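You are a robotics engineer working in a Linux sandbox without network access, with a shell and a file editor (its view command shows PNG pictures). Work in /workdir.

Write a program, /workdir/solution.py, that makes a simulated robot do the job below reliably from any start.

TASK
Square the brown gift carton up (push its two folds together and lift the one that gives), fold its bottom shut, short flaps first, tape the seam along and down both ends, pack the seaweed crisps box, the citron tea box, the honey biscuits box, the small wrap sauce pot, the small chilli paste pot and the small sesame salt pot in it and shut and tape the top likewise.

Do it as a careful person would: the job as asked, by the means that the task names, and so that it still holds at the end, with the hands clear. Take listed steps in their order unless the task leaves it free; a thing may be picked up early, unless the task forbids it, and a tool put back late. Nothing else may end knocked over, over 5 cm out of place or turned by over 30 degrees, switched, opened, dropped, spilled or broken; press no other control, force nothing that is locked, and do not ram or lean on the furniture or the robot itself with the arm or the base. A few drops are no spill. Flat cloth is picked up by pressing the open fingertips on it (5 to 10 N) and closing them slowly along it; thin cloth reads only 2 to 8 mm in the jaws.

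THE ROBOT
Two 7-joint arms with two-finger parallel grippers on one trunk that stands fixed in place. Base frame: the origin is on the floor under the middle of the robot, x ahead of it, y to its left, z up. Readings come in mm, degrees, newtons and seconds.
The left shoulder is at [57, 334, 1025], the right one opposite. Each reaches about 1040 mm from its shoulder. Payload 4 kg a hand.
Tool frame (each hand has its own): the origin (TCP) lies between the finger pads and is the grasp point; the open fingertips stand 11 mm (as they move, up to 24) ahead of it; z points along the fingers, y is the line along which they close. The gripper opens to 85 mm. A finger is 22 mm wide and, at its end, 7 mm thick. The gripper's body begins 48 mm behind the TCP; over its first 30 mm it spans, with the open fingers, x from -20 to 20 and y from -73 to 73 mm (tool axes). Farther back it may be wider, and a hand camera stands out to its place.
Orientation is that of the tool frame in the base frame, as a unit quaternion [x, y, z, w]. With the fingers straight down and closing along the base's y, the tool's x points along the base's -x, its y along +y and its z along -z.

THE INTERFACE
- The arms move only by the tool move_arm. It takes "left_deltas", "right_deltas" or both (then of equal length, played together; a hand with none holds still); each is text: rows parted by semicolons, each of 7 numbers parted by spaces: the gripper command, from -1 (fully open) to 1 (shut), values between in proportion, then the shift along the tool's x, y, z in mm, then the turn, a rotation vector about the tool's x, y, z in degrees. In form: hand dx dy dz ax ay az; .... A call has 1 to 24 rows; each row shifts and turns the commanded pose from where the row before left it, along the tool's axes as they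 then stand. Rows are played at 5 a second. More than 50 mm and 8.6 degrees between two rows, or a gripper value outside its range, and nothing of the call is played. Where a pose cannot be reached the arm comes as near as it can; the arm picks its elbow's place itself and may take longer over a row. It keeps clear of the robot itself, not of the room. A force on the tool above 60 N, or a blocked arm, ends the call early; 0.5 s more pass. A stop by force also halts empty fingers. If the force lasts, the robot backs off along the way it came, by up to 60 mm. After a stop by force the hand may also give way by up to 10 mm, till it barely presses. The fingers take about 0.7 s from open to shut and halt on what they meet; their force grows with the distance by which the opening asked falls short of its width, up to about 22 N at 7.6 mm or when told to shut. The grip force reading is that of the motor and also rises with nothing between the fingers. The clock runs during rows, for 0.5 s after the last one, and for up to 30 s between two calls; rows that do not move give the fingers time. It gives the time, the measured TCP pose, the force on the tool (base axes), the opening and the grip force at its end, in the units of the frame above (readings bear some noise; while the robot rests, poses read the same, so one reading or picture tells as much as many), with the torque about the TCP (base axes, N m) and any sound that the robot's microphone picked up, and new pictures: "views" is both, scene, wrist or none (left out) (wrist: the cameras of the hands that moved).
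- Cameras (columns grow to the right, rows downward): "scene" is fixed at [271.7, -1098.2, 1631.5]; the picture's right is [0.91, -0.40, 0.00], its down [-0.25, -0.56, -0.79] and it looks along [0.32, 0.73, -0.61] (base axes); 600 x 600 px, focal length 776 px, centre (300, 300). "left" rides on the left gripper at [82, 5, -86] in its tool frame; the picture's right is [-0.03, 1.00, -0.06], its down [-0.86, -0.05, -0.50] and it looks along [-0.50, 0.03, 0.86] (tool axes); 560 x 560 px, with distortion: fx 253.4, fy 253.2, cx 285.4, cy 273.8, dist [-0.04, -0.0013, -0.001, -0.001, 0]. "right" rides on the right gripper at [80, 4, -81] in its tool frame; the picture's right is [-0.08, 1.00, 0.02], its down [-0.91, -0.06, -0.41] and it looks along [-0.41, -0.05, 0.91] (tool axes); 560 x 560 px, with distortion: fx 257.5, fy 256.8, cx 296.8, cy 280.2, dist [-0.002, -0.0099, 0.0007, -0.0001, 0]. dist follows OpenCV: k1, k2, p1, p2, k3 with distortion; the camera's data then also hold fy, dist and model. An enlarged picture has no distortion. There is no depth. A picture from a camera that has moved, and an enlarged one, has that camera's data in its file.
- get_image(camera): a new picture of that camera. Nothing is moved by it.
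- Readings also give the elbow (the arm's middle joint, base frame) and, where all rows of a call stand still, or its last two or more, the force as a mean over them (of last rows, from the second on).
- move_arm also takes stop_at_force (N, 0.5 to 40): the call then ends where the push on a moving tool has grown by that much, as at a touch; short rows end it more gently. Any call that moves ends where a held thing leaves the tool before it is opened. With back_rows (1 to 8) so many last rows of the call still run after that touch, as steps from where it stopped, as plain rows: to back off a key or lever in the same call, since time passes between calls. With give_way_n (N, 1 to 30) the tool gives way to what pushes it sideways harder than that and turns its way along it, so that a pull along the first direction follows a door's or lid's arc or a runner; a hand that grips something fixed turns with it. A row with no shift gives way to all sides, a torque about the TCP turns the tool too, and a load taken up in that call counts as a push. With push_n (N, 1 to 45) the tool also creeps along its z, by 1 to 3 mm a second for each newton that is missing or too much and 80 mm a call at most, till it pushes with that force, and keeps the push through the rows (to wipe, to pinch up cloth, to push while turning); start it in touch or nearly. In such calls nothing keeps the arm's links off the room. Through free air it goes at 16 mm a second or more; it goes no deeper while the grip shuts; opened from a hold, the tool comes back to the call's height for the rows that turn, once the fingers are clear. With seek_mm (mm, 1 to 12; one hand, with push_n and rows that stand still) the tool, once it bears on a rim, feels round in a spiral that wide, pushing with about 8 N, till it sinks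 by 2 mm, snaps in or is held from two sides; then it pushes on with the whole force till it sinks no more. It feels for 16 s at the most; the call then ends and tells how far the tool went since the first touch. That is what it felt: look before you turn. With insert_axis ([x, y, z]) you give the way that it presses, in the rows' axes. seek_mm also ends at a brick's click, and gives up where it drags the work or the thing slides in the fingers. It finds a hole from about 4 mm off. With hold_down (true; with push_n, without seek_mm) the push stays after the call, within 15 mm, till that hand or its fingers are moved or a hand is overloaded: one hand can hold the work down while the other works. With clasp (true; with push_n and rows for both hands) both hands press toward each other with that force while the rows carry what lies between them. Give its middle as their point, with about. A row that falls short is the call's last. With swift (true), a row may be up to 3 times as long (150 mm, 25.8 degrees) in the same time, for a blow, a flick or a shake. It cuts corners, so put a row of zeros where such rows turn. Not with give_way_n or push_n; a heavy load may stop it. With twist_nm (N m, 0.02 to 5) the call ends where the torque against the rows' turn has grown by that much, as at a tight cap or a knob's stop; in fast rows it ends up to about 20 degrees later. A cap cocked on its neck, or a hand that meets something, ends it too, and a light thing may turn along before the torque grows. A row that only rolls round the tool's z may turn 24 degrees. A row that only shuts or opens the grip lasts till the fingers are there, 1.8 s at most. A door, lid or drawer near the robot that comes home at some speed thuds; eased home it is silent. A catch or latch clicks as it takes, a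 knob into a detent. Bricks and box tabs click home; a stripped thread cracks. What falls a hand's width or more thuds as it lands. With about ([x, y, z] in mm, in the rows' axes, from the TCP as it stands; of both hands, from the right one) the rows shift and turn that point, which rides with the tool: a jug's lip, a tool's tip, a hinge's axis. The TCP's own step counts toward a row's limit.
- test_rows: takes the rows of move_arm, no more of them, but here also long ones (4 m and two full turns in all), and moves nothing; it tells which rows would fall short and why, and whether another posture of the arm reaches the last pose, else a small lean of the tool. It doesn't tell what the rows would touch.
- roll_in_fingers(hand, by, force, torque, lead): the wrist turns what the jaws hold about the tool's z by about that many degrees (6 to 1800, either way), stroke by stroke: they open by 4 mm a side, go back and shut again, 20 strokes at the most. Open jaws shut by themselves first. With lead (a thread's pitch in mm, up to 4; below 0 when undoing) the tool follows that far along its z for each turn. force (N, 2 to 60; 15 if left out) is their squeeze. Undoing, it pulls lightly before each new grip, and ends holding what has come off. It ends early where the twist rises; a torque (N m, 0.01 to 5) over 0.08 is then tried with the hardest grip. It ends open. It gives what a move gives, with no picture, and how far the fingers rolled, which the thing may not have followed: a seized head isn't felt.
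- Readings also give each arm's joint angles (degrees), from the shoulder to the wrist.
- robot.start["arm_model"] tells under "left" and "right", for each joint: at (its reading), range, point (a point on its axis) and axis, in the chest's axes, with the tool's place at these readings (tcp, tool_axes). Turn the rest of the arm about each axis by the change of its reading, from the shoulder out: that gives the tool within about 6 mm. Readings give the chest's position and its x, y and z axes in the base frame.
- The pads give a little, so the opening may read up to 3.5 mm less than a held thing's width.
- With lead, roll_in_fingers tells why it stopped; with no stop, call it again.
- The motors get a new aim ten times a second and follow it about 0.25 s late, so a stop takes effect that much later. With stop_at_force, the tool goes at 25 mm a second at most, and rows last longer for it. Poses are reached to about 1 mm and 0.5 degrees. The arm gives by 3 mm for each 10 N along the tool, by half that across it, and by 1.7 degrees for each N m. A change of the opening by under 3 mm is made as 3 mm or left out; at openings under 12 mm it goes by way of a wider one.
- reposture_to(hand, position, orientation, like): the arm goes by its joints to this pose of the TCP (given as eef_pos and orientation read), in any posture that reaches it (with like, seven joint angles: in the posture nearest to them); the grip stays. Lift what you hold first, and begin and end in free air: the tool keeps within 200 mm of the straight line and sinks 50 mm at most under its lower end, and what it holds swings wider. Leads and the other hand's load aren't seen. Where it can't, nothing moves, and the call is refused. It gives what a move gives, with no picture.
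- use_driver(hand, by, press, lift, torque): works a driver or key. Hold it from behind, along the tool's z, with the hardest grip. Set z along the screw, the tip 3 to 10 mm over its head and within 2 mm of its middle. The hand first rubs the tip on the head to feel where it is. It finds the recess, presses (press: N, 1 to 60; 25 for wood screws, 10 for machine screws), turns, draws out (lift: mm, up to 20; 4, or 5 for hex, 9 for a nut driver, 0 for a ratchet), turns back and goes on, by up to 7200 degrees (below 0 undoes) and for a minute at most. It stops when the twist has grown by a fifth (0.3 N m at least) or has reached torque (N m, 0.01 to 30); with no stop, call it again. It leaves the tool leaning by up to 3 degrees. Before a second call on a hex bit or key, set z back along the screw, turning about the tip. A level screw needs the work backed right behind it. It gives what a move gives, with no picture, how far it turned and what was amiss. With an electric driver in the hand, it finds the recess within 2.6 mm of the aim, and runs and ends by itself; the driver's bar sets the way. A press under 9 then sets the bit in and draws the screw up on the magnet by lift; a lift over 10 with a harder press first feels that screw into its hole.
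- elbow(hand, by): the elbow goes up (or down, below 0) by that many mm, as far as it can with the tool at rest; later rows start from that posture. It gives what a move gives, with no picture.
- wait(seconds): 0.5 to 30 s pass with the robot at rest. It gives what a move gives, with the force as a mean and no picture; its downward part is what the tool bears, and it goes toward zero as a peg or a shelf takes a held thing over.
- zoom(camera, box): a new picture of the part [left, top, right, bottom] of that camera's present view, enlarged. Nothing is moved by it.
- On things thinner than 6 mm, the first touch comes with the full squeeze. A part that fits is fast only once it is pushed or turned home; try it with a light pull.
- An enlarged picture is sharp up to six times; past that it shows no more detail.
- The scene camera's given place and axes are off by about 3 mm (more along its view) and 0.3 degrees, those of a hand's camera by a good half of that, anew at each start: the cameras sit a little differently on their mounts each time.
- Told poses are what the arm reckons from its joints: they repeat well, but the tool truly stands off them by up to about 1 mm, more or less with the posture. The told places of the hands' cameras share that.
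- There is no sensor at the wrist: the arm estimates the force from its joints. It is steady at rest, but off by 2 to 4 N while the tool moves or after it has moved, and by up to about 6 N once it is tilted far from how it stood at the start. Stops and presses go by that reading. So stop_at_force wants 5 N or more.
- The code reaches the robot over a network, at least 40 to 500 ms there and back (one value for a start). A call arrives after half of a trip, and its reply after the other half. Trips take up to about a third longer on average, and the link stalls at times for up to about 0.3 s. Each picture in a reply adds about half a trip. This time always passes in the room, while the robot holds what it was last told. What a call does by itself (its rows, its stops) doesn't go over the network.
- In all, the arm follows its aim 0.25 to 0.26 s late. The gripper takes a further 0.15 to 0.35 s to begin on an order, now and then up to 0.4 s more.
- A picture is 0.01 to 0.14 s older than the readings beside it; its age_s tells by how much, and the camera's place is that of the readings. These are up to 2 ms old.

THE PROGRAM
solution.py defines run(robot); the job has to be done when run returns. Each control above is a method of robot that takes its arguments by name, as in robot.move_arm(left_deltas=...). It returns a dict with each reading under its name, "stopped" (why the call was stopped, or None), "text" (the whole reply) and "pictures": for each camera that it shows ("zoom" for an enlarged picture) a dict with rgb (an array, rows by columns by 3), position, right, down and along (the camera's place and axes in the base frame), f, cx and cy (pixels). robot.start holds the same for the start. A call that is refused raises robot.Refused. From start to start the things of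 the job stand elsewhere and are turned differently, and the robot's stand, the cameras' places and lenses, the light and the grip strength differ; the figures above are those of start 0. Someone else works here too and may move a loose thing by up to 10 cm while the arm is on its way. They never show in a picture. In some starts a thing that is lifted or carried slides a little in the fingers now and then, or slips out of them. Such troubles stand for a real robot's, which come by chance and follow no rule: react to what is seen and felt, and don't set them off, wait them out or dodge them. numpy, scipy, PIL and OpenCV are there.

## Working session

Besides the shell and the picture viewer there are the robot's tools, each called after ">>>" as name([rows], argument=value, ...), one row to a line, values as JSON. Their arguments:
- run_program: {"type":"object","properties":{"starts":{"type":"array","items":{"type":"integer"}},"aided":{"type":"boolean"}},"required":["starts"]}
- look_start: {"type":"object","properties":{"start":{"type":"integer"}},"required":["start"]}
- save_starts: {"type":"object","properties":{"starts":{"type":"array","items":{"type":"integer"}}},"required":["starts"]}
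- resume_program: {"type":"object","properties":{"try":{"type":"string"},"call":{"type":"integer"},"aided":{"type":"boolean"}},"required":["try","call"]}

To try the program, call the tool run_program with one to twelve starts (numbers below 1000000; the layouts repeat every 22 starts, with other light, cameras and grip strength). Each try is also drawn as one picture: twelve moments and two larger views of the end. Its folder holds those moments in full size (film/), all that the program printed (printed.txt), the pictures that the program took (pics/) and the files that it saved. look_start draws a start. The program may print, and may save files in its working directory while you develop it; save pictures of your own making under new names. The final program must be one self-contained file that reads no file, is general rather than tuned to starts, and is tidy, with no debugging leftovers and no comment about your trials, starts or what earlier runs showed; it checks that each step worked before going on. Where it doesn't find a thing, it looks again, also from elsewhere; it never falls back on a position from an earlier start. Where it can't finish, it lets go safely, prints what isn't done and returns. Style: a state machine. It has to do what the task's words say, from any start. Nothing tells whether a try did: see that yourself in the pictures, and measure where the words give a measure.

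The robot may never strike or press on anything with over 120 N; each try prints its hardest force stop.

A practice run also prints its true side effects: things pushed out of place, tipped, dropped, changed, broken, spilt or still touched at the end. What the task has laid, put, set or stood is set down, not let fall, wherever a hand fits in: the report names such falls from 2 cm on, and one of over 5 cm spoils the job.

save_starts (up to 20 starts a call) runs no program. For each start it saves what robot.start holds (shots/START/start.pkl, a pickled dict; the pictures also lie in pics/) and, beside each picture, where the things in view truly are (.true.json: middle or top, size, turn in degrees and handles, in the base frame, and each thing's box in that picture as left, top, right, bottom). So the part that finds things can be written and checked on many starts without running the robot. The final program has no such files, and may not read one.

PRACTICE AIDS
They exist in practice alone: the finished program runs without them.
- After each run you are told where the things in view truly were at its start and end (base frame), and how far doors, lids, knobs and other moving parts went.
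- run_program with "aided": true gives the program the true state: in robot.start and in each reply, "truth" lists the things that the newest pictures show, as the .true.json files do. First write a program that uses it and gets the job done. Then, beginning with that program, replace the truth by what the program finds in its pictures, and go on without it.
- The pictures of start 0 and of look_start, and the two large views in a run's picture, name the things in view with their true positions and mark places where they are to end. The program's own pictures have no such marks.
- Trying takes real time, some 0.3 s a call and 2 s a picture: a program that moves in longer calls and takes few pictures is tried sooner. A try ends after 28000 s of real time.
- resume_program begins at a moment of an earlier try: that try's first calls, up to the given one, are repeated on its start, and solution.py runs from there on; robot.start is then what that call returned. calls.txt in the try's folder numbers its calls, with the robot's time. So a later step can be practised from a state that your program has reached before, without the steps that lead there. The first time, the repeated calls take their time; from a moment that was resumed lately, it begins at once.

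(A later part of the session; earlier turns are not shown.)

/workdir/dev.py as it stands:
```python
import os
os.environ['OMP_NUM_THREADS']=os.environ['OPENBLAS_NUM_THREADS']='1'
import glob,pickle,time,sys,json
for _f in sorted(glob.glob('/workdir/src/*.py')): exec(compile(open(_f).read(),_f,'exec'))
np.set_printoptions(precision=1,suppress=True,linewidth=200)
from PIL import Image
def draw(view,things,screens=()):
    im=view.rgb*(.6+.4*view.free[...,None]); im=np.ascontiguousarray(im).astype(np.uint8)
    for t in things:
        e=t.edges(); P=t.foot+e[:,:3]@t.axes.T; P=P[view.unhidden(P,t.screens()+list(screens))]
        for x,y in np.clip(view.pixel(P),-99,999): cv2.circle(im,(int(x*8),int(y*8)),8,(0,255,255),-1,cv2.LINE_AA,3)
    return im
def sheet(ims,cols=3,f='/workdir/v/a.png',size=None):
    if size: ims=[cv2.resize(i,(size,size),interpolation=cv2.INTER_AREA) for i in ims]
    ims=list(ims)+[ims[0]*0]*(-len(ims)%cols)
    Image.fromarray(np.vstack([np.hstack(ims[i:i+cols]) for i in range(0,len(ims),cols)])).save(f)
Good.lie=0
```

```bash
cd /workdir && cat src/e_bench.py; cat rz.py zs.py; cat runs/108_start185/printed.txt | tail -40
```

```text
# ---------------------------------------------------------------- the bench

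def places_round(thing, reach, step, yaws):
    """Rows of (x, y, z, yaw) round a thing."""
    span = steps(-reach, reach, step)
    return np.array(list(product(thing.foot[0] + span, thing.foot[1] + span, thing.foot[2:], yaws)))


def at_places(balls, places):
    return carried(np.array(balls, float), places[:, :3], Rotation.from_rotvec(np.radians(places[:, 3:]) * UP).as_matrix())


def moved(thing, foot, yaw):
    thing = deepcopy(thing)
    thing.foot, thing.yaw = np.array(foot, float), yaw
    return thing


class Bench:
    """What stands on the table, and the ways of looking at it and reaching for it."""

    def __init__(self, robot):
        self.rig = Rig(robot)
        self.table = self.sign = self.tray = self.gun = self.carton = None
        self.guesses, self.goods, self.packed, self.held = [], [], 0, {}
        self.doubted = np.zeros(3)

    def things(self):
        things = [self.table, self.sign, self.tray, self.gun, self.carton] + self.goods
        return [thing for thing in things if thing and thing not in self.held.values()]

    def solids(self, *but):
        """All that a hand has to keep off; with the carton go its contents and the guesses at how it now stands."""
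        more = [] if self.carton in but else [self.carton.slot(i) for i in range(self.packed)] + self.guesses
        return [solid for thing in self.things() + more if thing not in but for solid in thing.solids()]

    def inward(self, points):
        """How far the points lie inside the table's front edge."""
        return (points[..., :3] - self.table.foot) @ self.table.axes[:, 0]

    def strain(self, hand, wrists, places):
        """How far the worst of these places of the wrist lies outside an easy reach."""
        wrists = at_places(np.column_stack([wrists, np.zeros(len(wrists))]), places)[..., :3]
        distance = norm(wrists - self.rig.arm[hand].shoulder)
        return np.abs(distance - np.clip(distance, 330, 680)).max(1)

    def homeward(self, hand, point, swing=0):
        return heading(yaw_of(self.rig.arm[hand].shoulder - point) + swing)

    def plan(self, hand, way, ranges, solids, **options):
        choice, merit = self.rig.best(hand, way, ranges, solids, **options)
        if merit < WORST_MERIT:
            raise Trouble('the %s hand has no room or reach for its work' % hand)
        return choice

    def reach(self, hand, poses, width=None, alone=True, others=None, then=None):
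        """Bring the hand to the first of the poses; alone, the other hand makes way for it."""
        rig, other = self.rig, OTHER[hand]
        if alone and gap_to_balls(rig.swept(hand, poses), rig.balls(other)) < 70:
            self.park(other)
        if width is not None:
            rig.jaws(**{hand: width})
        rig.approach(hand, poses, self.solids(), others, then)

    def expect(self, hand, pose, complaint):
        if norm(self.rig.pose(hand)[0] - pose[0]) > 9:
            raise Trouble(complaint)

    def park(self, hand):
        rest = self.rig.arm[hand].shoulder + (380, -190 * SIDE[hand], 60), leaning(-X, 15)
        self.rig.approach(hand, [rest, rest], self.solids())

    def withdraw(self, hand):
        """Draw the hand back from whatever it is near, the clearest way that the arm can go."""
        rig = self.rig
        position, axes = pose = rig.aim[hand] = rig.pose(hand)
        ways = unit([-axes[:, 2], UP - axes[:, 2], UP])
        balls = carried(rig.hand(hand), position + ways[:, None] * np.array([[0], [15], [40], [80], [130]]), axes)
        gaps = np.minimum(gap_to_solids(balls, self.solids()), gap_to_balls(balls, rig.balls(OTHER[hand])))
        if gaps[0, 0] < 25:
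            ease = [rig.arm[hand].follow([pose, shifted(pose, 130 * way)], rig.posture(hand))[1][0] for way in ways]
            merit = np.minimum(gaps, 20).sum(1) + 0.5 * np.clip(ease, -20, 20)
            with suppress(Trouble):
                rig.shift(hand, 130 * ways[merit.argmax()], step=12)

    def gaze(self, hand, point, radius, swing=0, slants=(35, 25, 45, 12), alone=True):
        """Go and take a picture of what lies round the point."""
        def way(slant, more):
            toward = self.homeward(hand, point, swing + more)
            axes = leaning(toward, slant + 14)
            return [(point + 380 * (UP * cosd(slant) + toward * sind(slant)) - axes @ EYE, axes)] * 2

        others = None if alone else self.rig.balls(OTHER[hand])
        choice = self.plan(hand, way, (slants, (0, 20, -20, 40, -40)), self.solids(), width=85, wanted=35, others=others)
        self.reach(hand, way(*choice), 85, alone)
        return self.rig.view(hand, point, radius)

    def screens(self, thing):
        """Solids that may hide the thing."""
        return self.carton.screens() if isinstance(thing, (Good, Gun)) else []

    def locate(self, guesses, hands=HANDS):
        """Look for a thing that may have been moved; of several guesses at it, gives the one that fits best."""
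        views, first = [], guesses[0]
        for attempt, (reach, swing) in enumerate(((110, 15), (160, 45), (220, -25))):
            for hand, side in zip(hands[::-1], (1, -1)):
                views.append(self.gaze(hand, first.middle(), first.RADIUS + reach - 50, side * swing, alone=len(hands) > 1))
            found = deepcopy(guesses)
            for thing in found:
                thing.seek(views, reach, min(thing.SWING * (attempt + 1), 180), screens=self.screens(thing))
                thing.refine(views)
            thing = max(found, key=lambda thing: thing.score + 0.03 * (thing is found[0]))
            if thing.score > thing.SURE:
                return thing
        raise Trouble('the %s is not to be found' % first.NAME)

    def confirm(self, thing, *hands, rise=False, correct=True):
        """A last look from close by, to see that the thing has not been moved and to correct its place.

        A poor view raises a doubt only once; it is overruled if the thing is then found in the same place.
        """
        views = [self.rig.view(hand, thing.middle(), thing.RADIUS) for hand in hands]
        seen = deepcopy(thing)
        seen.seek(views, thing.RADIUS / 2, min(thing.SWING, 12), rise, self.screens(thing))
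        shift, spin = seen.foot - thing.foot, (seen.yaw - thing.yaw) * bool(thing.SWING)
        plain = correct and seen.score > 0.27
        if seen.score < 0.6 * thing.SURE or norm(shift) > (12 if plain else 20) or abs(spin) > 8:
            if plain or norm(thing.foot - self.doubted) > 5:
                self.doubted = thing.foot
                raise Trouble('the %s is not where it was' % thing.NAME)
        trust = np.clip(25 * norm(shift) / thing.RADIUS, 0.4, 1) * plain
        thing.foot, thing.yaw, self.doubted = thing.foot + trust * shift, thing.yaw + trust * spin, np.zeros(3)

    def find_carton(self):
        """Look for the carton as it should stand; till it is taped, a knock may also have skewed it."""
        carton = self.carton
        if isinstance(carton, Carton):
            carton.let_go()
        try:
            self.carton = self.locate(self.guesses + [carton])
        except Trouble:
            if not isinstance(carton, Carton) or carton.floored or carton.sealed:
                raise
            self.carton = self.locate([carton.flat().opened(corner) for corner in range(14, 120, 15)])
        self.guesses = []
        return self.carton

    def find_fallen_gun(self, centres):
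        """Look round each of the centres from three sides, and then more closely at what has been found."""
        floor, sides = self.table.foot[2], ((-45, (35, 45, 25)), (0, (8, 18, 28, 55)), (45, (35, 45, 25)))
        for x, y, _ in centres:
            gun = FallenGun((x, y, floor), 0)
            with suppress(Trouble):
                for reach, order in ((320, sides), (180, sides[::-1]), (180, sides)):
                    gun.search([self.gaze('right', gun.middle(), reach, *side) for side in order], reach, floor, self.rig.random)
                    if reach < 320 and not 0.8 < gun.score / gun.SURE < 1.4:
                        break
                if gun.score > gun.SURE:
                    return gun
        raise Trouble('the tape gun is not to be found')

    def find_goods(self, views, probe, count):
        """The best matches round the probe for goods of its kind that lie as it does, outside the carton."""
        places, found = places_round(probe, 130, 5, np.unique(steps(-probe.SWING, probe.SWING, 10))), []
        places[:, 2] = self.floor(places)
        scores = probe.rate(views, places, probe.BLUR)
        scores[(np.abs((places[:, :3] - self.carton.foot) @ self.carton.axes)[:, :2] < (120, 95)).all(1)] = -9
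        for _ in range(count + 7):
            for other in self.goods + found:
                scores[norm(places[:, :2] - other.foot[:2]) < 40] = -9
            place = places[scores.argmax()]
            scores[norm(places[:, :2] - place[:2]) < 12] = -9
            good = moved(probe, place[:3], place[3])
            good.settle(views, rise=len(views) > 1, screens=self.screens(probe))
            good.refine(views)
            good.score += 0.025 * (len(views) - 1)
            if good.score > good.SURE and abs(good.foot[2] - place[2]) < 12:
                good.foot[2] = max(good.foot[2], place[2])
                found.append(good)
        return found

    def find_all_goods(self, spots, fallen=False):
        """Look for the goods that are still to be packed: on the tray, round the given spots, then farther afield.

        Where one may have fallen, each place is looked at from three sides, for goods that lie in any way.
        """
        missing = {Pot: max(3 - self.packed, 0), Box: min(6 - self.packed, 3)}
        around = [self.tray.foot + (x, y, 0) for x, y in ((0, -190), (210, -190), (210, 30), (0, 190), (210, 250))]
        around += [self.carton.foot + (x, y, 0) for x, y in ((200, -40), (0, -220), (-140, 60))]
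        self.goods = []
        for i, centre in enumerate([self.tray.foot, *spots, self.tray.foot, *around]):
            hand, wary = 'left' if centre[1] > -200 else 'right', fallen or i > 0
            sides, views = ((0, (20, 35, 50, 5)), (-60, (35, 25, 12)), (60, (35, 25, 12))), []
            for side in sides[:3 if wary else 1]:
                with suppress(Trouble):
                    views.append(self.gaze(hand, centre + 40 * UP, 190, *side))
            probes = [kind(centre, 0, lie) for kind in missing if missing[kind] and views for lie in range(len(kind.LIES) if wary else 1)]
            found = [good for probe in probes for good in self.find_goods(views, probe, missing[type(probe)])]
            for good in sorted(found, key=lambda good: -good.score):
                if missing[type(good)] and all(norm(good.foot - other.foot) > 38 for other in self.goods):
                    missing[type(good)] -= 1
                    self.goods.append(good)
            if not any(missing.values()):
                return
        raise Trouble('not all goods are to be found')

    def floor(self, points):
        """The height at which a thing stands at each point."""
        on_tray = (np.abs((points[..., :3] - self.tray.foot) @ self.tray.axes)[..., :2] < (90, 125)).all(-1)
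        return self.table.foot[2] + 4 * on_tray

    def take(self, hand, thing, width):
        """Grip the thing as firmly as it will bear; it then counts as part of the hand."""
        rig = self.rig
        if not (rig.nip(hand, width) if isinstance(thing, Box) else rig.squeeze(hand, width, 7 if isinstance(thing, Pot) else width)):
            rig.jaws(**{hand: min(85, max(width, rig.width(hand)) + 12)})
            raise Trouble('the %s is not properly between the fingers' % thing.NAME)
        position, axes = rig.aim[hand]
        self.held[hand] = thing
        rig.load[hand] = carried(thing.balls(), axes.T @ (thing.foot - position), axes.T @ thing.axes)

    def release(self, hand, width):
        self.rig.jaws(**{hand: width})
        self.rig.load[hand] = NO_BALLS
        self.held.pop(hand, None)


# views of an unaided try, by call number
from dev import *
def zooms(d):
    L=[l.split() for l in open('runs/%s/calls.txt'%d) if l[0].isdigit()]
    return dict(zip([int(l[0]) for l in L if l[3]=='zoom'],sorted(glob.glob('runs/%s/pics/*_zoom.png'%d),key=lambda f:int(os.path.basename(f).split('_')[0]))))
def load(f):
    p=json.load(open(f[:-4]+'.json')); p['rgb']=np.array(Image.open(f).convert('RGB')); return View(p,NO_BALLS)
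# the zoom pictures of a try between two calls
import sys,glob,os
out=[]
for d,a,b in zip(*[iter(sys.argv[2:])]*3):
    L=[l.split() for l in open('runs/%s/calls.txt'%d) if l[0].isdigit()]
    Z=[int(l[0]) for l in L if l[3]=='zoom']; F=sorted(glob.glob('runs/%s/pics/*_zoom.png'%d))
    out+=[f for z,f in zip(Z,F) if int(a)<=z<=int(b)]; print([z for z in Z if int(a)<=z<=int(b)],[(l[0],l[1],l[3][0]) for l in L if int(a)<=int(l[0])<=int(a)+3])
os.system('./py os.py %s %s'%(sys.argv[1],' '.join(out)))
Trouble in pack: the pot is not properly between the fingers
Trouble in pack: the pot is not where it was
Trouble in pack: the pot is not where it was
Trouble in pack: the pot is not where it was
Trouble in pack: the pot is not where it was
Not done: packing 4 of the six goods; shutting and taping its top.
```

```bash
cd /workdir && grep -n "def pack" -A95 src/f_job.py | head -150; awk '$1>=270' runs/108_start185/calls.txt | cut -c1-110 | grep -n zoom
```

```text
653:    def pack(self):
654-        """Put the next good in; what lies tipped over, or what neither hand can bring alone, goes by way of the table."""
655-        slot = self.carton.slot(self.packed)
656-        kind, lift = type(slot), 197 + self.carton.foot[2] - slot.foot[2]
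657-        goods = sorted((good for good in self.goods if isinstance(good, kind)), key=lambda good: good.foot[1])
658-
659-        def prospect(good, spot):
660-            """The merit of the move that would follow one to the spot."""
661-            if not spot.lie:
662-                return self.transfer_plan('right', good, spot, slot, lift)[0] - 3
663-            upright = kind(spot.foot, spot.yaw + 90 * (spot.lie - 1))
664-            return max(self.transfer_plan(hand, good, spot, upright, 80)[0] for hand in HANDS) - 15
665-
666-        def plans():
667-            for good in goods:
668-                for hand in HANDS[::-1]:
669-                    yield *self.transfer_plan(hand, good, good, slot, lift), hand, good, slot
670-                for spot in [spot for lie in sorted({0, good.lie}) for spot in self.relay_spots(good, lie)]:
671-                    onward = prospect(good, spot)
672-                    for hand in () if onward < WORST_MERIT else HANDS if good.lie else ('left',):
673-                        merit, *rest = self.transfer_plan(hand, good, good, spot, 80)
674-                        yield min(merit, onward), *rest, hand, good, spot
675-
676-        best = (-np.inf,)
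677-        for tried, plan in enumerate(plans()):
678-            best = max(best, plan, key=lambda plan: plan[0])
679-            if best[0] > -14 - 2 * tried:
680-                break
681-        if best[0] < WORST_MERIT:
682-            raise Trouble('the hands have no room or reach for the next %s' % kind.NAME)
683-        _, width, fetch, put, hand, good, end = best
684-        self.reach(hand, fetch(), min(85, width + 13), then=put())
685-        self.pick_up(hand, good, width, fetch)
686-        self.reach(hand, put())
687-        if end is slot:
688-            self.confirm(self.carton, hand)
689-            slot.foot = self.carton.slot(self.packed).foot
690-        self.set_down(hand, put())
691-        if end is not slot:
692-            self.goods[self.goods.index(good)] = end
693-        elif self.is_packed(self.rig.view(hand, slot.middle(), 90)):
694-            self.goods.remove(good)
695-            self.packed += 1
696-        else:
697-            raise Trouble('the %s is not to be seen in the carton' % kind.NAME)
698-        return 'pack' if self.goods else 'inspect'
699-
700-    def pick_up(self, hand, good, width, fetch):
701-        self.confirm(good, hand)
702-        self.rig.creep(hand, fetch()[1])
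703-        self.take(hand, good, width)
704-        self.way_back = fetch()
705-        self.rig.go(hand, fetch()[0], step=15)
706-        if self.rig.grip_force(hand) < 0.2:
707-            self.rig.load[hand] = NO_BALLS
708-            raise Trouble('the %s has not come up with the hand' % good.NAME)
709-
710-    def set_down(self, hand, way):
711-        """Lower the good till it stands; on the last stretch it may slide in the fingers."""
712-        rig = self.rig
713-        rig.go(hand, shifted(way[1], 45 * UP), step=15)
714-        rig.creep(hand, shifted(way[1], 14 * UP))
715-        rig.load[hand] = NO_BALLS
716-        rig.go(hand, shifted(way[1], -2 * UP), step=3, stop_at_force=7)
717-        self.release(hand, rig.width(hand) + 8)
718-        rig.go(hand, way[0], step=15)
719-
720-    # ---- ending and recovering
721-
722-    def finish(self):
723-        for hand in HANDS:
724-            self.park(hand)
725-
726-    def put_down(self):
727-        """Set down whatever is still held, and note where anything was lost."""
728-        rig = self.rig
729-        for hand, thing in list(self.held.items()):
730-            if thing is self.gun:
731-                self.gun_home, self.gun_astray = self.gun_home or deepcopy(thing), True
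732-            if not len(rig.load[hand]):
733-                thing.foot = np.append(rig.pose(hand)[0][:2], thing.foot[2])
734-                self.release(hand, min(85, rig.opening[hand] + 10))
735-            elif thing is self.gun:
736-                self.park('left')
737-                self.withdraw(hand)
738-                if isinstance(thing, FallenGun):
739-                    self.lay_gun_down()
740-                else:
741-                    self.stow_gun()
742-                    self.gun_home = deepcopy(self.gun)
743-            else:
744-                self.withdraw(hand)
745-                self.reach(hand, self.way_back)
746-                self.set_down(hand, self.way_back)
747-
748-    def recover(self, state):
5:274 716.6 s zoom
8:277 727.0 s zoom
28:297 777.5 s zoom
36:305 796.0 s zoom
39:308 802.2 s zoom
41:310 810.0 s zoom
43:312 815.5 s zoom
46:315 822.0 s zoom
49:318 832.2 s zoom
53:322 855.2 s zoom
56:325 862.6 s zoom
60:329 870.2 s zoom
63:332 878.5 s zoom
65:334 882.1 s zoom
67:336 888.5 s zoom
70:339 898.3 s zoom
73:342 917.2 s zoom
76:345 924.7 s zoom
80:349 935.3 s zoom
83:352 943.5 s zoom
85:354 949.1 s zoom
88:357 955.6 s zoom
91:360 965.7 s zoom
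94:363 984.0 s zoom
97:366 990.4 s zoom
100:369 1000.7 s zoom
104:373 1017.5 s zoom
107:376 1024.9 s zoom
111:380 1032.6 s zoom
114:383 1040.9 s zoom
116:385 1044.3 s zoom
118:387 1050.5 s zoom
121:390 1060.3 s zoom
125:394 1083.2 s zoom
```

```bash
cd /workdir && python3 zs.py 6 108_start185 290 400; cat os.py
```

```text
[297, 305, 308, 310, 312, 315, 318, 322, 325, 329, 332, 334, 336, 339, 342, 345, 349, 352, 354, 357, 360, 363, 366, 369, 373, 376, 380, 383, 385, 387, 390, 394] [('290', '758.7', 'm'), ('291', '760.6', 'm'), ('292', '762.7', 'm'), ('293', '767.7', 'r')]
from dev import *
ims=[]
for f in sys.argv[2:]:
    im=np.array(Image.open(f).convert('RGB')); n=im.shape[1]//im.shape[0]; ims+=np.split(im[:,:n*im.shape[0]],n,1)
c=int(sys.argv[1]); sheet(ims,c,size=min(500,1400//c))
```

View /workdir/v/a.png

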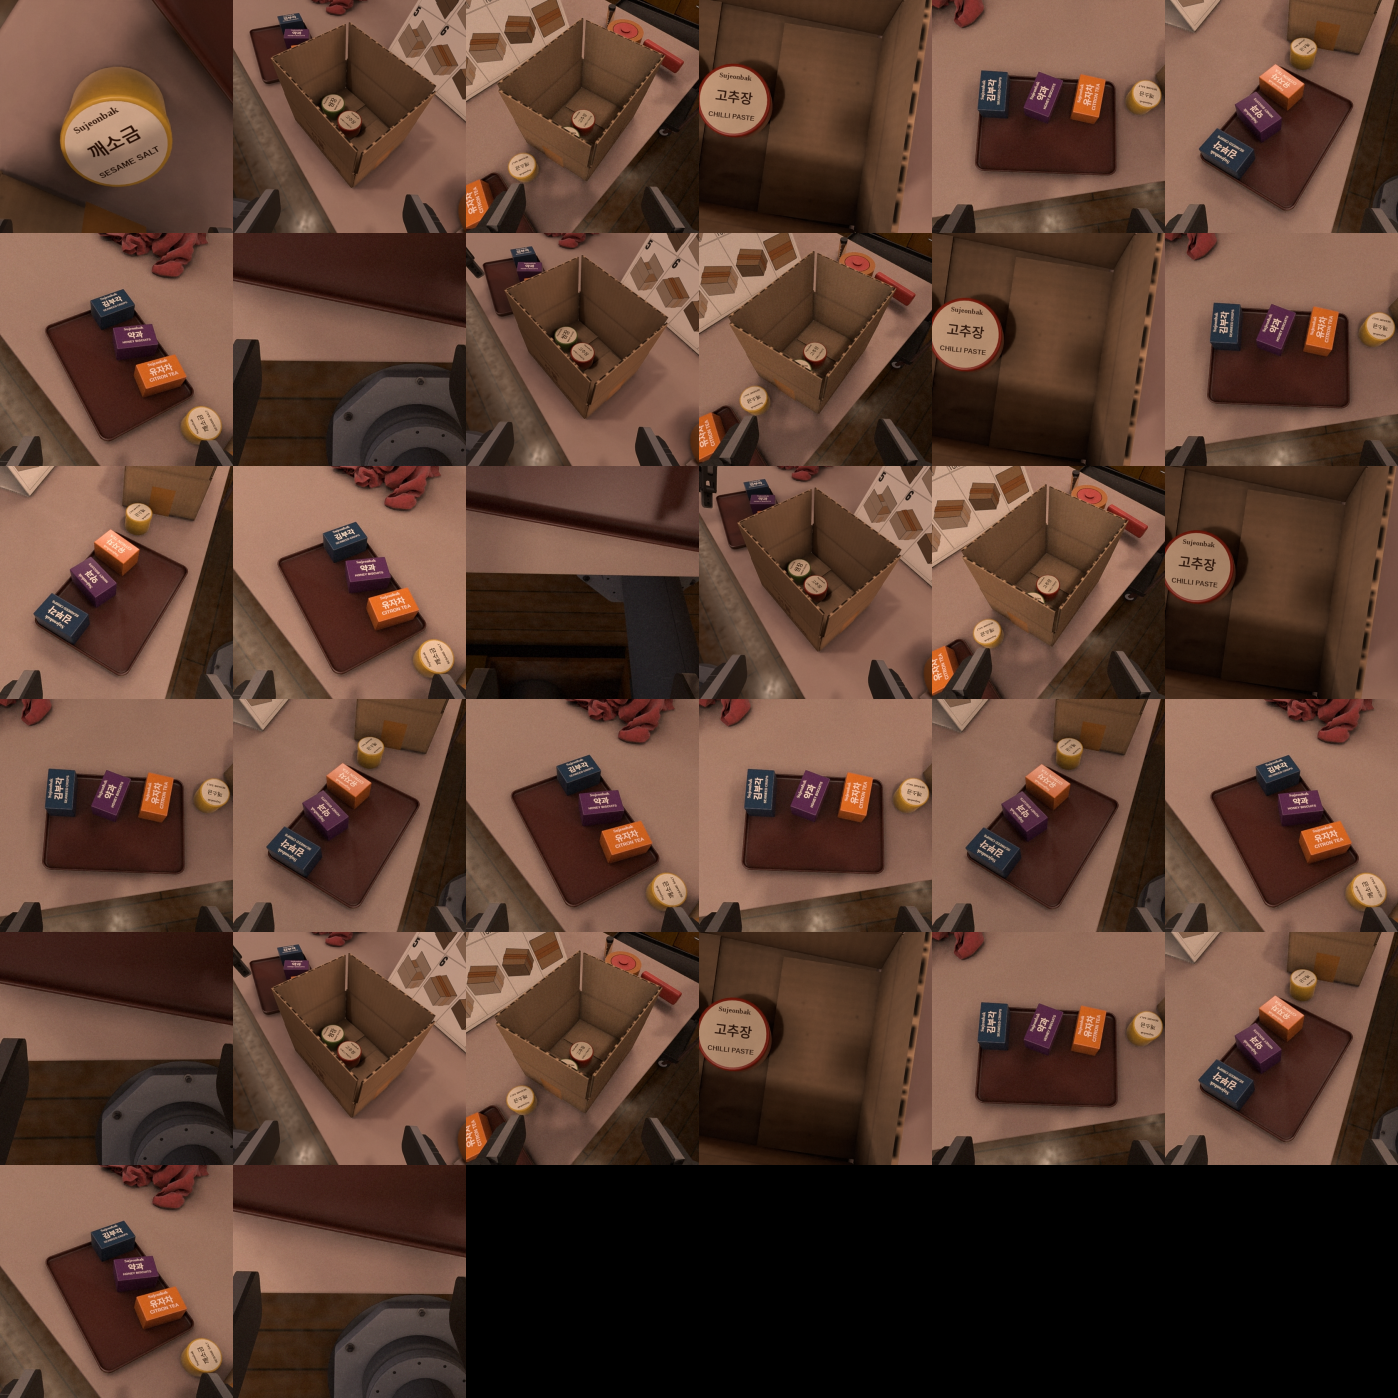

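```bash
cd /workdir && sed -n 590,652p src/f_job.py; sed -n 748,801p src/f_job.py; cat src/c_sight.py
```

```text
            swing = carton.yaw - 90 + 65 * SIDE[hand] - yaw_of(self.homeward(hand, carton.foot))
            views.append(self.gaze(hand, carton.top(), 150, swing, (48, 56, 42)))
        nearby = [moved(carton, carton.at(error, 0, 0), carton.yaw) for error in steps(-6, 6, 0.5)]
        if max(min(near.tape_contrast(views)) for near in nearby) < 0.15:
            print('The tape does not cover the seam and both ends; taping again.')
            return 'press_flaps'
        self.taped += 1
        return 'finish' if carton.floored else 'roll_over'

    # ---- packing

    def handling(self, hand, good, width, azimuths, tilt, lift, but):
        """The best way down to the good with this grip, as a function, and its merit."""
        def way(azimuth):
            pose = good.grasp(azimuth, tilt)
            return [shifted(pose, lift * UP), pose]

        choice, merit = self.rig.best(hand, way, (azimuths,), self.solids(but), width + 11, wanted=7, fussy=0)
        return lambda: way(*choice), merit

    def transfer_plan(self, hand, good, start, end, lift):
        """Merit, width, way to the start and way to the end of the best grip for moving the good."""
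        plans, tilts = [(-np.inf,)], GOOD_TILTS['lying' if end.lie else 'righting' if start.lie else 'upright']
        for (rank, tilt), (width, azimuths) in product(enumerate(tilts), good.GRIPS):
            if max(plan[0] for plan in plans) < -5 - rank:
                put, merit = self.handling(hand, end, width, azimuths, tilt, lift, good)
                if merit > WORST_MERIT:
                    fetch, more = self.handling(hand, start, width, azimuths, tilt, 80, good)
                    plans.append((merit + more - rank, width, fetch, put))
        return max(plans, key=lambda plan: plan[0])

    def relay_spots(self, good, lie):
        """Free places on the table between the two arms, the most promising first; lying, the good turns its top to the robot."""
        places = places_round(self.carton, 330, 15, (0,))
        gap = gap_to_solids(at_places([(0, 0, 20, 45), (0, 0, 125, 80)], places), self.solids(self.table, good))
        merit = np.minimum(gap - 25, 0) + 2 * np.minimum(self.inward(places) - 60, 0)
        for hand, easy in (('left', 760), ('right', 660)):
            merit -= 0.3 * np.maximum(norm(places[:, :2] - self.rig.arm[hand].shoulder[:2]) - easy, 0)
        for _ in range(4):
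            foot = places[merit.argmax(), :3]
            merit[norm(places[:, :3] - foot) < 40] = -np.inf
            for swing in (0, -35, 35, 90) if lie or isinstance(good, Box) else (0,):
                yield type(good)(foot, yaw_of(self.homeward('right', foot)) + 90 + swing, lie)

    def is_packed(self, view):
        """Whether the view shows a good at the next free place in the carton; a box has to hide the pot under it."""
        def score(number):
            slot = self.carton.slot(number)
            foot = slot.foot
            return slot.seek([view], 12, min(slot.SWING, 10), screens=self.screens(slot)) * (norm(slot.foot - foot) < 22)

        under = score(self.packed - 3) if self.packed >= 3 else 0
        return score(self.packed) > max(under, 0.3)

    def count_goods(self):
        """Find the goods that are still out; one that was on its way may have got into the carton after all."""
        if self.way_back and self.is_packed(self.gaze('right', self.carton.slot(self.packed).middle(), 90, slants=(5, 12, 20))):
            self.packed += 1
        self.find_all_goods([good.foot for good in self.goods if norm(good.foot - self.tray.foot) > 130], bool(self.way_back))
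        if not self.goods:
            return 'inspect'
        return 'bring_back' if self.work_site()[1] > 25 else 'pack'

    def recover(self, state):
        """Get the hands free and clear after a Trouble; gives the state from which to try again."""
        rig = self.rig
        if state == 'survey':
            return state
        if state == 'fold_long_flaps' and rig.opening['left'] < 1:
            rig.jaws(left=14)
        if state != 'take_gun' or self.held:
            self.withdraw('left')
        self.put_down()
        self.withdraw('right')
        if self.gun_astray:
            with suppress(Trouble):
                self.find_carton()
            return 'fetch_gun'
        if state in ('draw_gun_aside', 'take_gun', 'stow_gun'):
            self.gun = self.locate([self.gun], ('right',))
        return state if state == 'take_gun' else 'inspect'

    def give_up(self):
        """Let go safely: what cannot be put back is lowered onto whatever is under it."""
        with suppress(Trouble, self.rig.robot.Refused):
            self.put_down()
        for hand in HANDS:
            with suppress(Trouble, self.rig.robot.Refused):
                if hand in self.held:
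                    self.rig.touch(hand, (self.table.foot[2] - self.rig.pose(hand)[0][2]) * UP)
                    self.release(hand, min(85, self.rig.width(hand) + 12))
                if self.table:
                    self.withdraw(hand)

    def undone(self):
        squared = isinstance(self.carton, Carton) and self.carton.angle['corner'] >= 79
        parts = {'squaring the carton up': squared, 'shutting and taping its bottom': self.taped > 0,
                 'packing %d of the six goods' % (6 - self.packed): self.packed == 6,
                 'shutting and taping its top': self.taped > 1, 'putting the tape gun back': not self.gun_home}
        return [part for part, done in parts.items() if not done]


def run(robot):
    job, state, failed, visits = Job(robot), 'survey', False, Counter()
    while state:
        stage = state, job.taped, job.packed
        visits[stage] += 1
        if visits[stage] > (20 if state == 'inspect' else 10):
            break
        try:
            state, failed = job.recover(state) if failed else getattr(job, state)(), False
        except (Trouble, robot.Refused) as trouble:
            print('Trouble in %s: %s' % (state, trouble))
            failed = True
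    if state:
        job.give_up()
    print('Not done: %s.' % '; '.join(job.undone()) if job.undone() else 'The carton is packed, shut and taped.')
# ---------------------------------------------------------------- sight

class View:
    """A picture without distortion, its camera, and a map of its edges that leaves out the robot."""

    def __init__(self, picture, robot_balls):
        self.rgb = picture['rgb'].astype(np.float32)
        self.eye = np.asarray(picture['position'], float)
        self.axes = np.column_stack([picture[key] for key in ('right', 'down', 'along')])
        self.focal, self.middle = picture['f'], np.array([picture['cx'], picture['cy']]) - 0.5
        rows, columns = self.rgb.shape[:2]
        pixels = np.stack(np.meshgrid(np.arange(2, columns, 5), np.arange(2, rows, 5)), -1)
        rays = unit(np.dstack([(pixels - self.middle) / self.focal, np.ones(pixels.shape[:2])])) @ self.axes.T
        to_ball, radius = robot_balls[:, :3] - self.eye, robot_balls[:, 3] + 5
        ahead = to_ball @ self.axes[:, 2] > 25
        hidden = (rays @ to_ball[ahead].T > np.sqrt(np.abs(norm(to_ball) ** 2 - radius ** 2))[ahead]).any(-1)
        self.free = cv2.resize((~hidden).astype(np.float32), (columns, rows))
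        self.red = np.clip(2.5 * np.log((self.rgb[..., 0] + 5) / (self.rgb[..., 1] + 15)) - 1.1, 0, 1) * self.free
        self.maps = {0: self.edge_map() * self.free[..., None]}

    def edge_map(self):
        """Each edge as a vector at twice the angle of its normal, of length up to 1 whatever its contrast."""
        smooth = cv2.GaussianBlur(np.log(self.rgb + 40), (0, 0), 1.1)
        gx, gy = cv2.Sobel(smooth, -1, 1, 0, scale=1 / 8), cv2.Sobel(smooth, -1, 0, 1, scale=1 / 8)
        xx, xy, yy = (gx * gx).sum(2), (gx * gy).sum(2), (gy * gy).sum(2)
        scale = cv2.dilate(xx + yy, np.ones((5, 5))) + 12 * np.median(xx + yy) + 1e-4
        return np.dstack([(xx - yy) / scale, 2 * xy / scale])

    def pixel(self, points):
        local = (points - self.eye) @ self.axes
        return self.focal * local[..., :2] / np.maximum(local[..., 2:], 1e-2) + self.middle

    def read(self, image, points):
        """The image's values at the points; zero outside the picture."""
        pixels = np.clip(self.pixel(points), -9, 9999).astype(np.float32)
        values = cv2.remap(image, pixels.reshape(-1, pixels.shape[-2], 2), None, cv2.INTER_LINEAR)
        return values.reshape(points.shape[:-1] + image.shape[2:])

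    def unhidden(self, points, solids):
        seen = np.ones(len(points), bool)
        for solid in solids:
            start, ray = (points - solid.centre) @ solid.axes, (self.eye - points) @ solid.axes + 1e-9
            a, b = (solid.half - 0.4 - start) / ray, (0.4 - solid.half - start) / ray
            seen &= np.maximum(np.minimum(a, b).max(1), 0) > np.minimum(np.maximum(a, b).min(1), 1)
        return seen

    def match(self, points, directions, blur):
        """How well the picture bears out an edge at each point (-1 to 1), within about blur mm."""
        sigma = blur * self.focal / norm(points.reshape(-1, 3)[::7].mean(0) - self.eye)
        level = int(np.clip(np.round(2 * np.log2(sigma + 1e-3) + 1), 0, 10))
        if level not in self.maps:
            sigma = 2 ** ((level - 1) / 2)
            self.maps[level] = cv2.GaussianBlur(self.maps[0], (0, 0), sigma) * np.hypot(1, sigma / 2).item()
        edges = self.read(self.maps[level], points)
        dx, dy = np.moveaxis(self.pixel(points + directions) - self.pixel(points), -1, 0)
        agreement = (edges[..., 0] * (dy * dy - dx * dx) - edges[..., 1] * 2 * dx * dy) / (dx * dx + dy * dy + 1e-9)
        return np.tanh(1.3 * agreement)


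def line(*corners, spacing=9):
    """Points along a chain of straight edges, each with its direction: rows of six numbers."""
    parts = []
    for a, b in zip(np.array(corners[:-1], float), np.array(corners[1:], float)):
        count = max(1, int(norm(b - a) / spacing))
        points = a + (b - a) * (np.arange(count)[:, None] + 0.5) / count
        parts.append(np.hstack([points, np.tile(unit(b - a), (count, 1))]))
    return np.vstack(parts)


def circle(centre, radius, spacing=7):
    angles = np.linspace(0, 360, int(2 * np.pi * radius / spacing), endpoint=False)
    return np.array([(*(centre + radius * heading(a)), *heading(a + 90)) for a in angles])


def outline(solid, spacing=9):
    """The edges of a solid, but for very short ones."""
    parts = []
    for axis in np.flatnonzero(solid.half > 5):
        count = int(np.ceil(2 * solid.half[axis] / spacing))
        grid = np.array(list(product((2 * np.arange(count) + 1) / count - 1, (-1, 1), (-1, 1))))
        points = solid.centre + np.roll(grid, axis, 1) * solid.half @ solid.axes.T
        parts.append(np.hstack([points, np.tile(solid.axes[:, axis], (len(points), 1))]))
    return np.vstack(parts)


class Thing:
    """Something on the table: its foot point, its yaw, and its shape in its own upright frame."""
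    NAME, RADIUS, SWING, BLUR, SURE = 'thing', 200, 30, 6, 0.2

    def __init__(self, foot, yaw):
        self.foot, self.yaw, self.angle, self.score = np.array(foot, float), float(yaw), {}, 0.0

    @property
    def axes(self):
        return turn(UP, self.yaw)

    def at(self, x, y, z):
        return self.foot + self.axes @ (x, y, z)

    def middle(self):
        return np.mean([solid.centre for solid in self.solids()], 0)

    def shape(self):
        """Solids that hold the thing."""
        raise NotImplementedError

    def solids(self):
        return placed(self.shape(), self.foot, self.axes)

    def edges(self):
        return np.vstack([outline(solid) for solid in self.shape()])

    def screens(self):
        """Solids that hide its own edges."""
        return self.solids()

    def rate(self, views, places, blur, screens=()):
        """For each place (x, y, z, yaw), the share of the thing's edges that the views bear out."""
        edges, axes, screens = self.edges(), self.axes, self.screens() + list(screens)
        spins = Rotation.from_rotvec(np.radians(places[:, 3:]) * UP).as_matrix().transpose(0, 2, 1)
        total, seen, expected = np.zeros(len(places)), np.zeros(len(places)), 1
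        for view in views:
            shown = edges[view.unhidden(self.foot + edges[:, :3] @ axes.T, screens)]
            shown = shown[np.random.default_rng(0).permutation(len(shown))[:max(70, 120000 // len(places))]]
            weights = norm(np.cross(unit(self.foot + shown[:, :3] @ axes.T - view.eye), shown[:, 3:] @ axes.T))
            expected += weights.sum()
            for first in range(0, len(places) if len(shown) else 0, 4000):
                part = slice(first, first + 4000)
                points = shown[:, :3] @ spins[part] + places[part, None, :3]
                total[part] += view.match(points, shown[:, 3:] @ spins[part], blur) @ weights
                seen[part] += view.read(view.free, points) @ weights
        return total / (0.7 * seen + 0.3 * expected)

    def settle(self, views, blurs=(3, 1.5, 0.7), rise=False, screens=()):
        """Move the thing to where it fits best nearby; with rise, also up or down."""
        lever = np.radians(norm(self.edges()[:, :2]).max())
        moves = np.array(list(product((0, -1, 1), (0, -1, 1), (0, -1, 1) if rise else (0,), (0, -1 / lever, 1 / lever))))
        for blur in blurs:
            for _ in range(6):
                places = np.append(self.foot, self.yaw) + np.vstack([moves * blur / 3, moves * blur])
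                scores = self.rate(views, places, blur, screens)
                best = scores.argmax()
                self.foot, self.yaw, self.score = places[best, :3], places[best, 3], scores[best]
                if best == 0:
                    break
        return self.score

    def seek(self, views, reach, swing, rise=False, screens=()):
        """Search within reach (x, y) and swing of the thing's present place."""
        blur, lever = self.BLUR, np.radians(norm(self.edges()[:, :2]).mean())
        spans = [np.unique(steps(-r, r, 1.5 * blur)) for r in np.broadcast_to(reach, 2)]
        moves = np.array(list(product(*spans, (0,), np.unique(steps(-swing, swing, 1.7 * blur / lever)))))
        starts = [np.append(self.foot, self.yaw)]
        places = starts[0] + moves
        scores = self.rate(views, places, blur, screens)
        for _ in range(4):
            starts.append(places[scores.argmax()])
            scores[norm((places - starts[-1]) * (1, 1, 1, lever)) < 3 * blur] = -9
        fits = []
        for place in starts:
            self.foot, self.yaw = place[:3], place[3]
            self.settle(views, (0.6 * blur, 1.5), rise, screens)
            fits.append((self.score, self.foot, self.yaw))
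        self.score, self.foot, self.yaw = max(fits, key=lambda fit: fit[0])
        return self.settle(views, (0.7,), rise, screens)

    def tune(self, views, name, values, blur=1.2, screens=()):
        """Set one of the thing's own angles to the value that fits best."""
        scores = []
        for self.angle[name] in values:
            scores.append(self.rate(views, np.append(self.foot, self.yaw)[None], blur, screens)[0])
        self.angle[name] = values[int(np.argmax(scores))]
        return self.angle[name]

    def refine(self, views):
        """Fit the thing's own angles, if it has any."""
```

```bash
cd /workdir && ls runs/108_start185; cat wg.py; cat dev.py | head -60; sed -n 1,30p runs/108_start185/calls.txt | cut -c1-160; awk '$1>=275 && $1<=303' runs/108_start185/calls.txt | cut -c1-200
```

```text
calls.txt
film
film.png
pics
printed.txt
solution.py
# replay the three-view goods search on saved cases, with a height bias
from dev import *
from multiprocessing import Pool
def one(f):
    raws,things,probe,T=pickle.load(open(f,'rb')); V=[View(*r) for r in raws]
    j=Job.__new__(Job); j.table,j.sign,j.tray,j.gun,j.carton=things[:5]; z=j.table.foot[2]; out=[]
    for bias in (0,7,-7):
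        j.table.foot[2]=z+bias; j.goods=[]
        found=[g for k in (Pot,Box) for lie in range(len(k.LIES)) for g in j.find_goods(V,k(probe.foot,0,lie),3)]
        for g in sorted(found,key=lambda g:-g.score):
            if all(norm(g.foot-o.foot)>38 for o in j.goods): j.goods.append(g)
        out.append({'%s%d(%d,%d)'%(g.NAME[0],g.lie,*(g.foot[:2]/10).round()):g.score for g in j.goods})
    return f[5:8]+f[-8:-4]+' '+' '.join('%s%.2f'%kv for kv in out[0].items() if kv[0][1]!='0' or kv[1]<.5)+' n=%d'%len(out[0])+''.join(' | '+' '.join(['-'+k for k in out[0] if k not in o]+['+%s%.2f'%kv for kv in o.items() if kv[0] not in out[0]]) for o in out[1:])
print('\n'.join(Pool(2).map(one,sorted(sum([glob.glob('runs/%s*/w_*'%a) for a in sys.argv[1:]],[])),1)))
import os
os.environ['OMP_NUM_THREADS']=os.environ['OPENBLAS_NUM_THREADS']='1'
import glob,pickle,time,sys,json
for _f in sorted(glob.glob('/workdir/src/*.py')): exec(compile(open(_f).read(),_f,'exec'))
np.set_printoptions(precision=1,suppress=True,linewidth=200)
from PIL import Image
def draw(view,things,screens=()):
    im=view.rgb*(.6+.4*view.free[...,None]); im=np.ascontiguousarray(im).astype(np.uint8)
    for t in things:
        e=t.edges(); P=t.foot+e[:,:3]@t.axes.T; P=P[view.unhidden(P,t.screens()+list(screens))]
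        for x,y in np.clip(view.pixel(P),-99,999): cv2.circle(im,(int(x*8),int(y*8)),8,(0,255,255),-1,cv2.LINE_AA,3)
    return im
def sheet(ims,cols=3,f='/workdir/v/a.png',size=None):
    if size: ims=[cv2.resize(i,(size,size),interpolation=cv2.INTER_AREA) for i in ims]
    ims=list(ims)+[ims[0]*0]*(-len(ims)%cols)
    Image.fromarray(np.vstack([np.hstack(ims[i:i+cols]) for i in range(0,len(ims),cols)])).save(f)
Good.lie=0
1 6.2 s reposture_to
2 6.4 s zoom
3 9.3 s reposture_to
4 9.5 s zoom
5 16.2 s reposture_to
6 18.6 s reposture_to
7 18.9 s zoom
8 21.3 s reposture_to
9 21.5 s zoom
10 29.2 s reposture_to
11 29.4 s zoom
12 34.5 s move_arm
13 37.8 s reposture_to
14 39.8 s move_arm
15 47.0 s reposture_to
16 47.2 s zoom
17 47.5 s zoom
18 50.0 s move_arm
19 52.9 s move_arm
20 53.8 s move_arm
21 56.6 s move_arm
22 57.5 s move_arm
23 63.0 s move_arm
24 65.0 s move_arm
25 70.5 s move_arm
26 72.4 s move_arm
27 78.0 s move_arm
28 79.3 s move_arm
29 80.2 s move_arm
30 82.0 s move_arm
275 719.2 s move_arm
276 726.7 s reposture_to
277 727.0 s zoom
278 731.4 s move_arm
279 733.5 s move_arm
280 735.4 s move_arm
281 736.6 s wait
282 738.0 s wait
283 739.2 s wait
284 743.2 s reposture_to
285 748.6 s reposture_to
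286 751.0 s reposture_to
287 753.3 s reposture_to
288 754.6 s move_arm
289 756.7 s move_arm
290 758.7 s move_arm
291 760.6 s move_arm
292 762.7 s move_arm
293 767.7 s reposture_to
294 769.0 s move_arm
295 774.6 s reposture_to
296 777.2 s reposture_to
297 777.5 s zoom
298 781.9 s move_arm
299 783.2 s move_arm
300 784.5 s move_arm
301 787.5 s move_arm
302 789.0 s move_arm
303 791.1 s reposture_to
```

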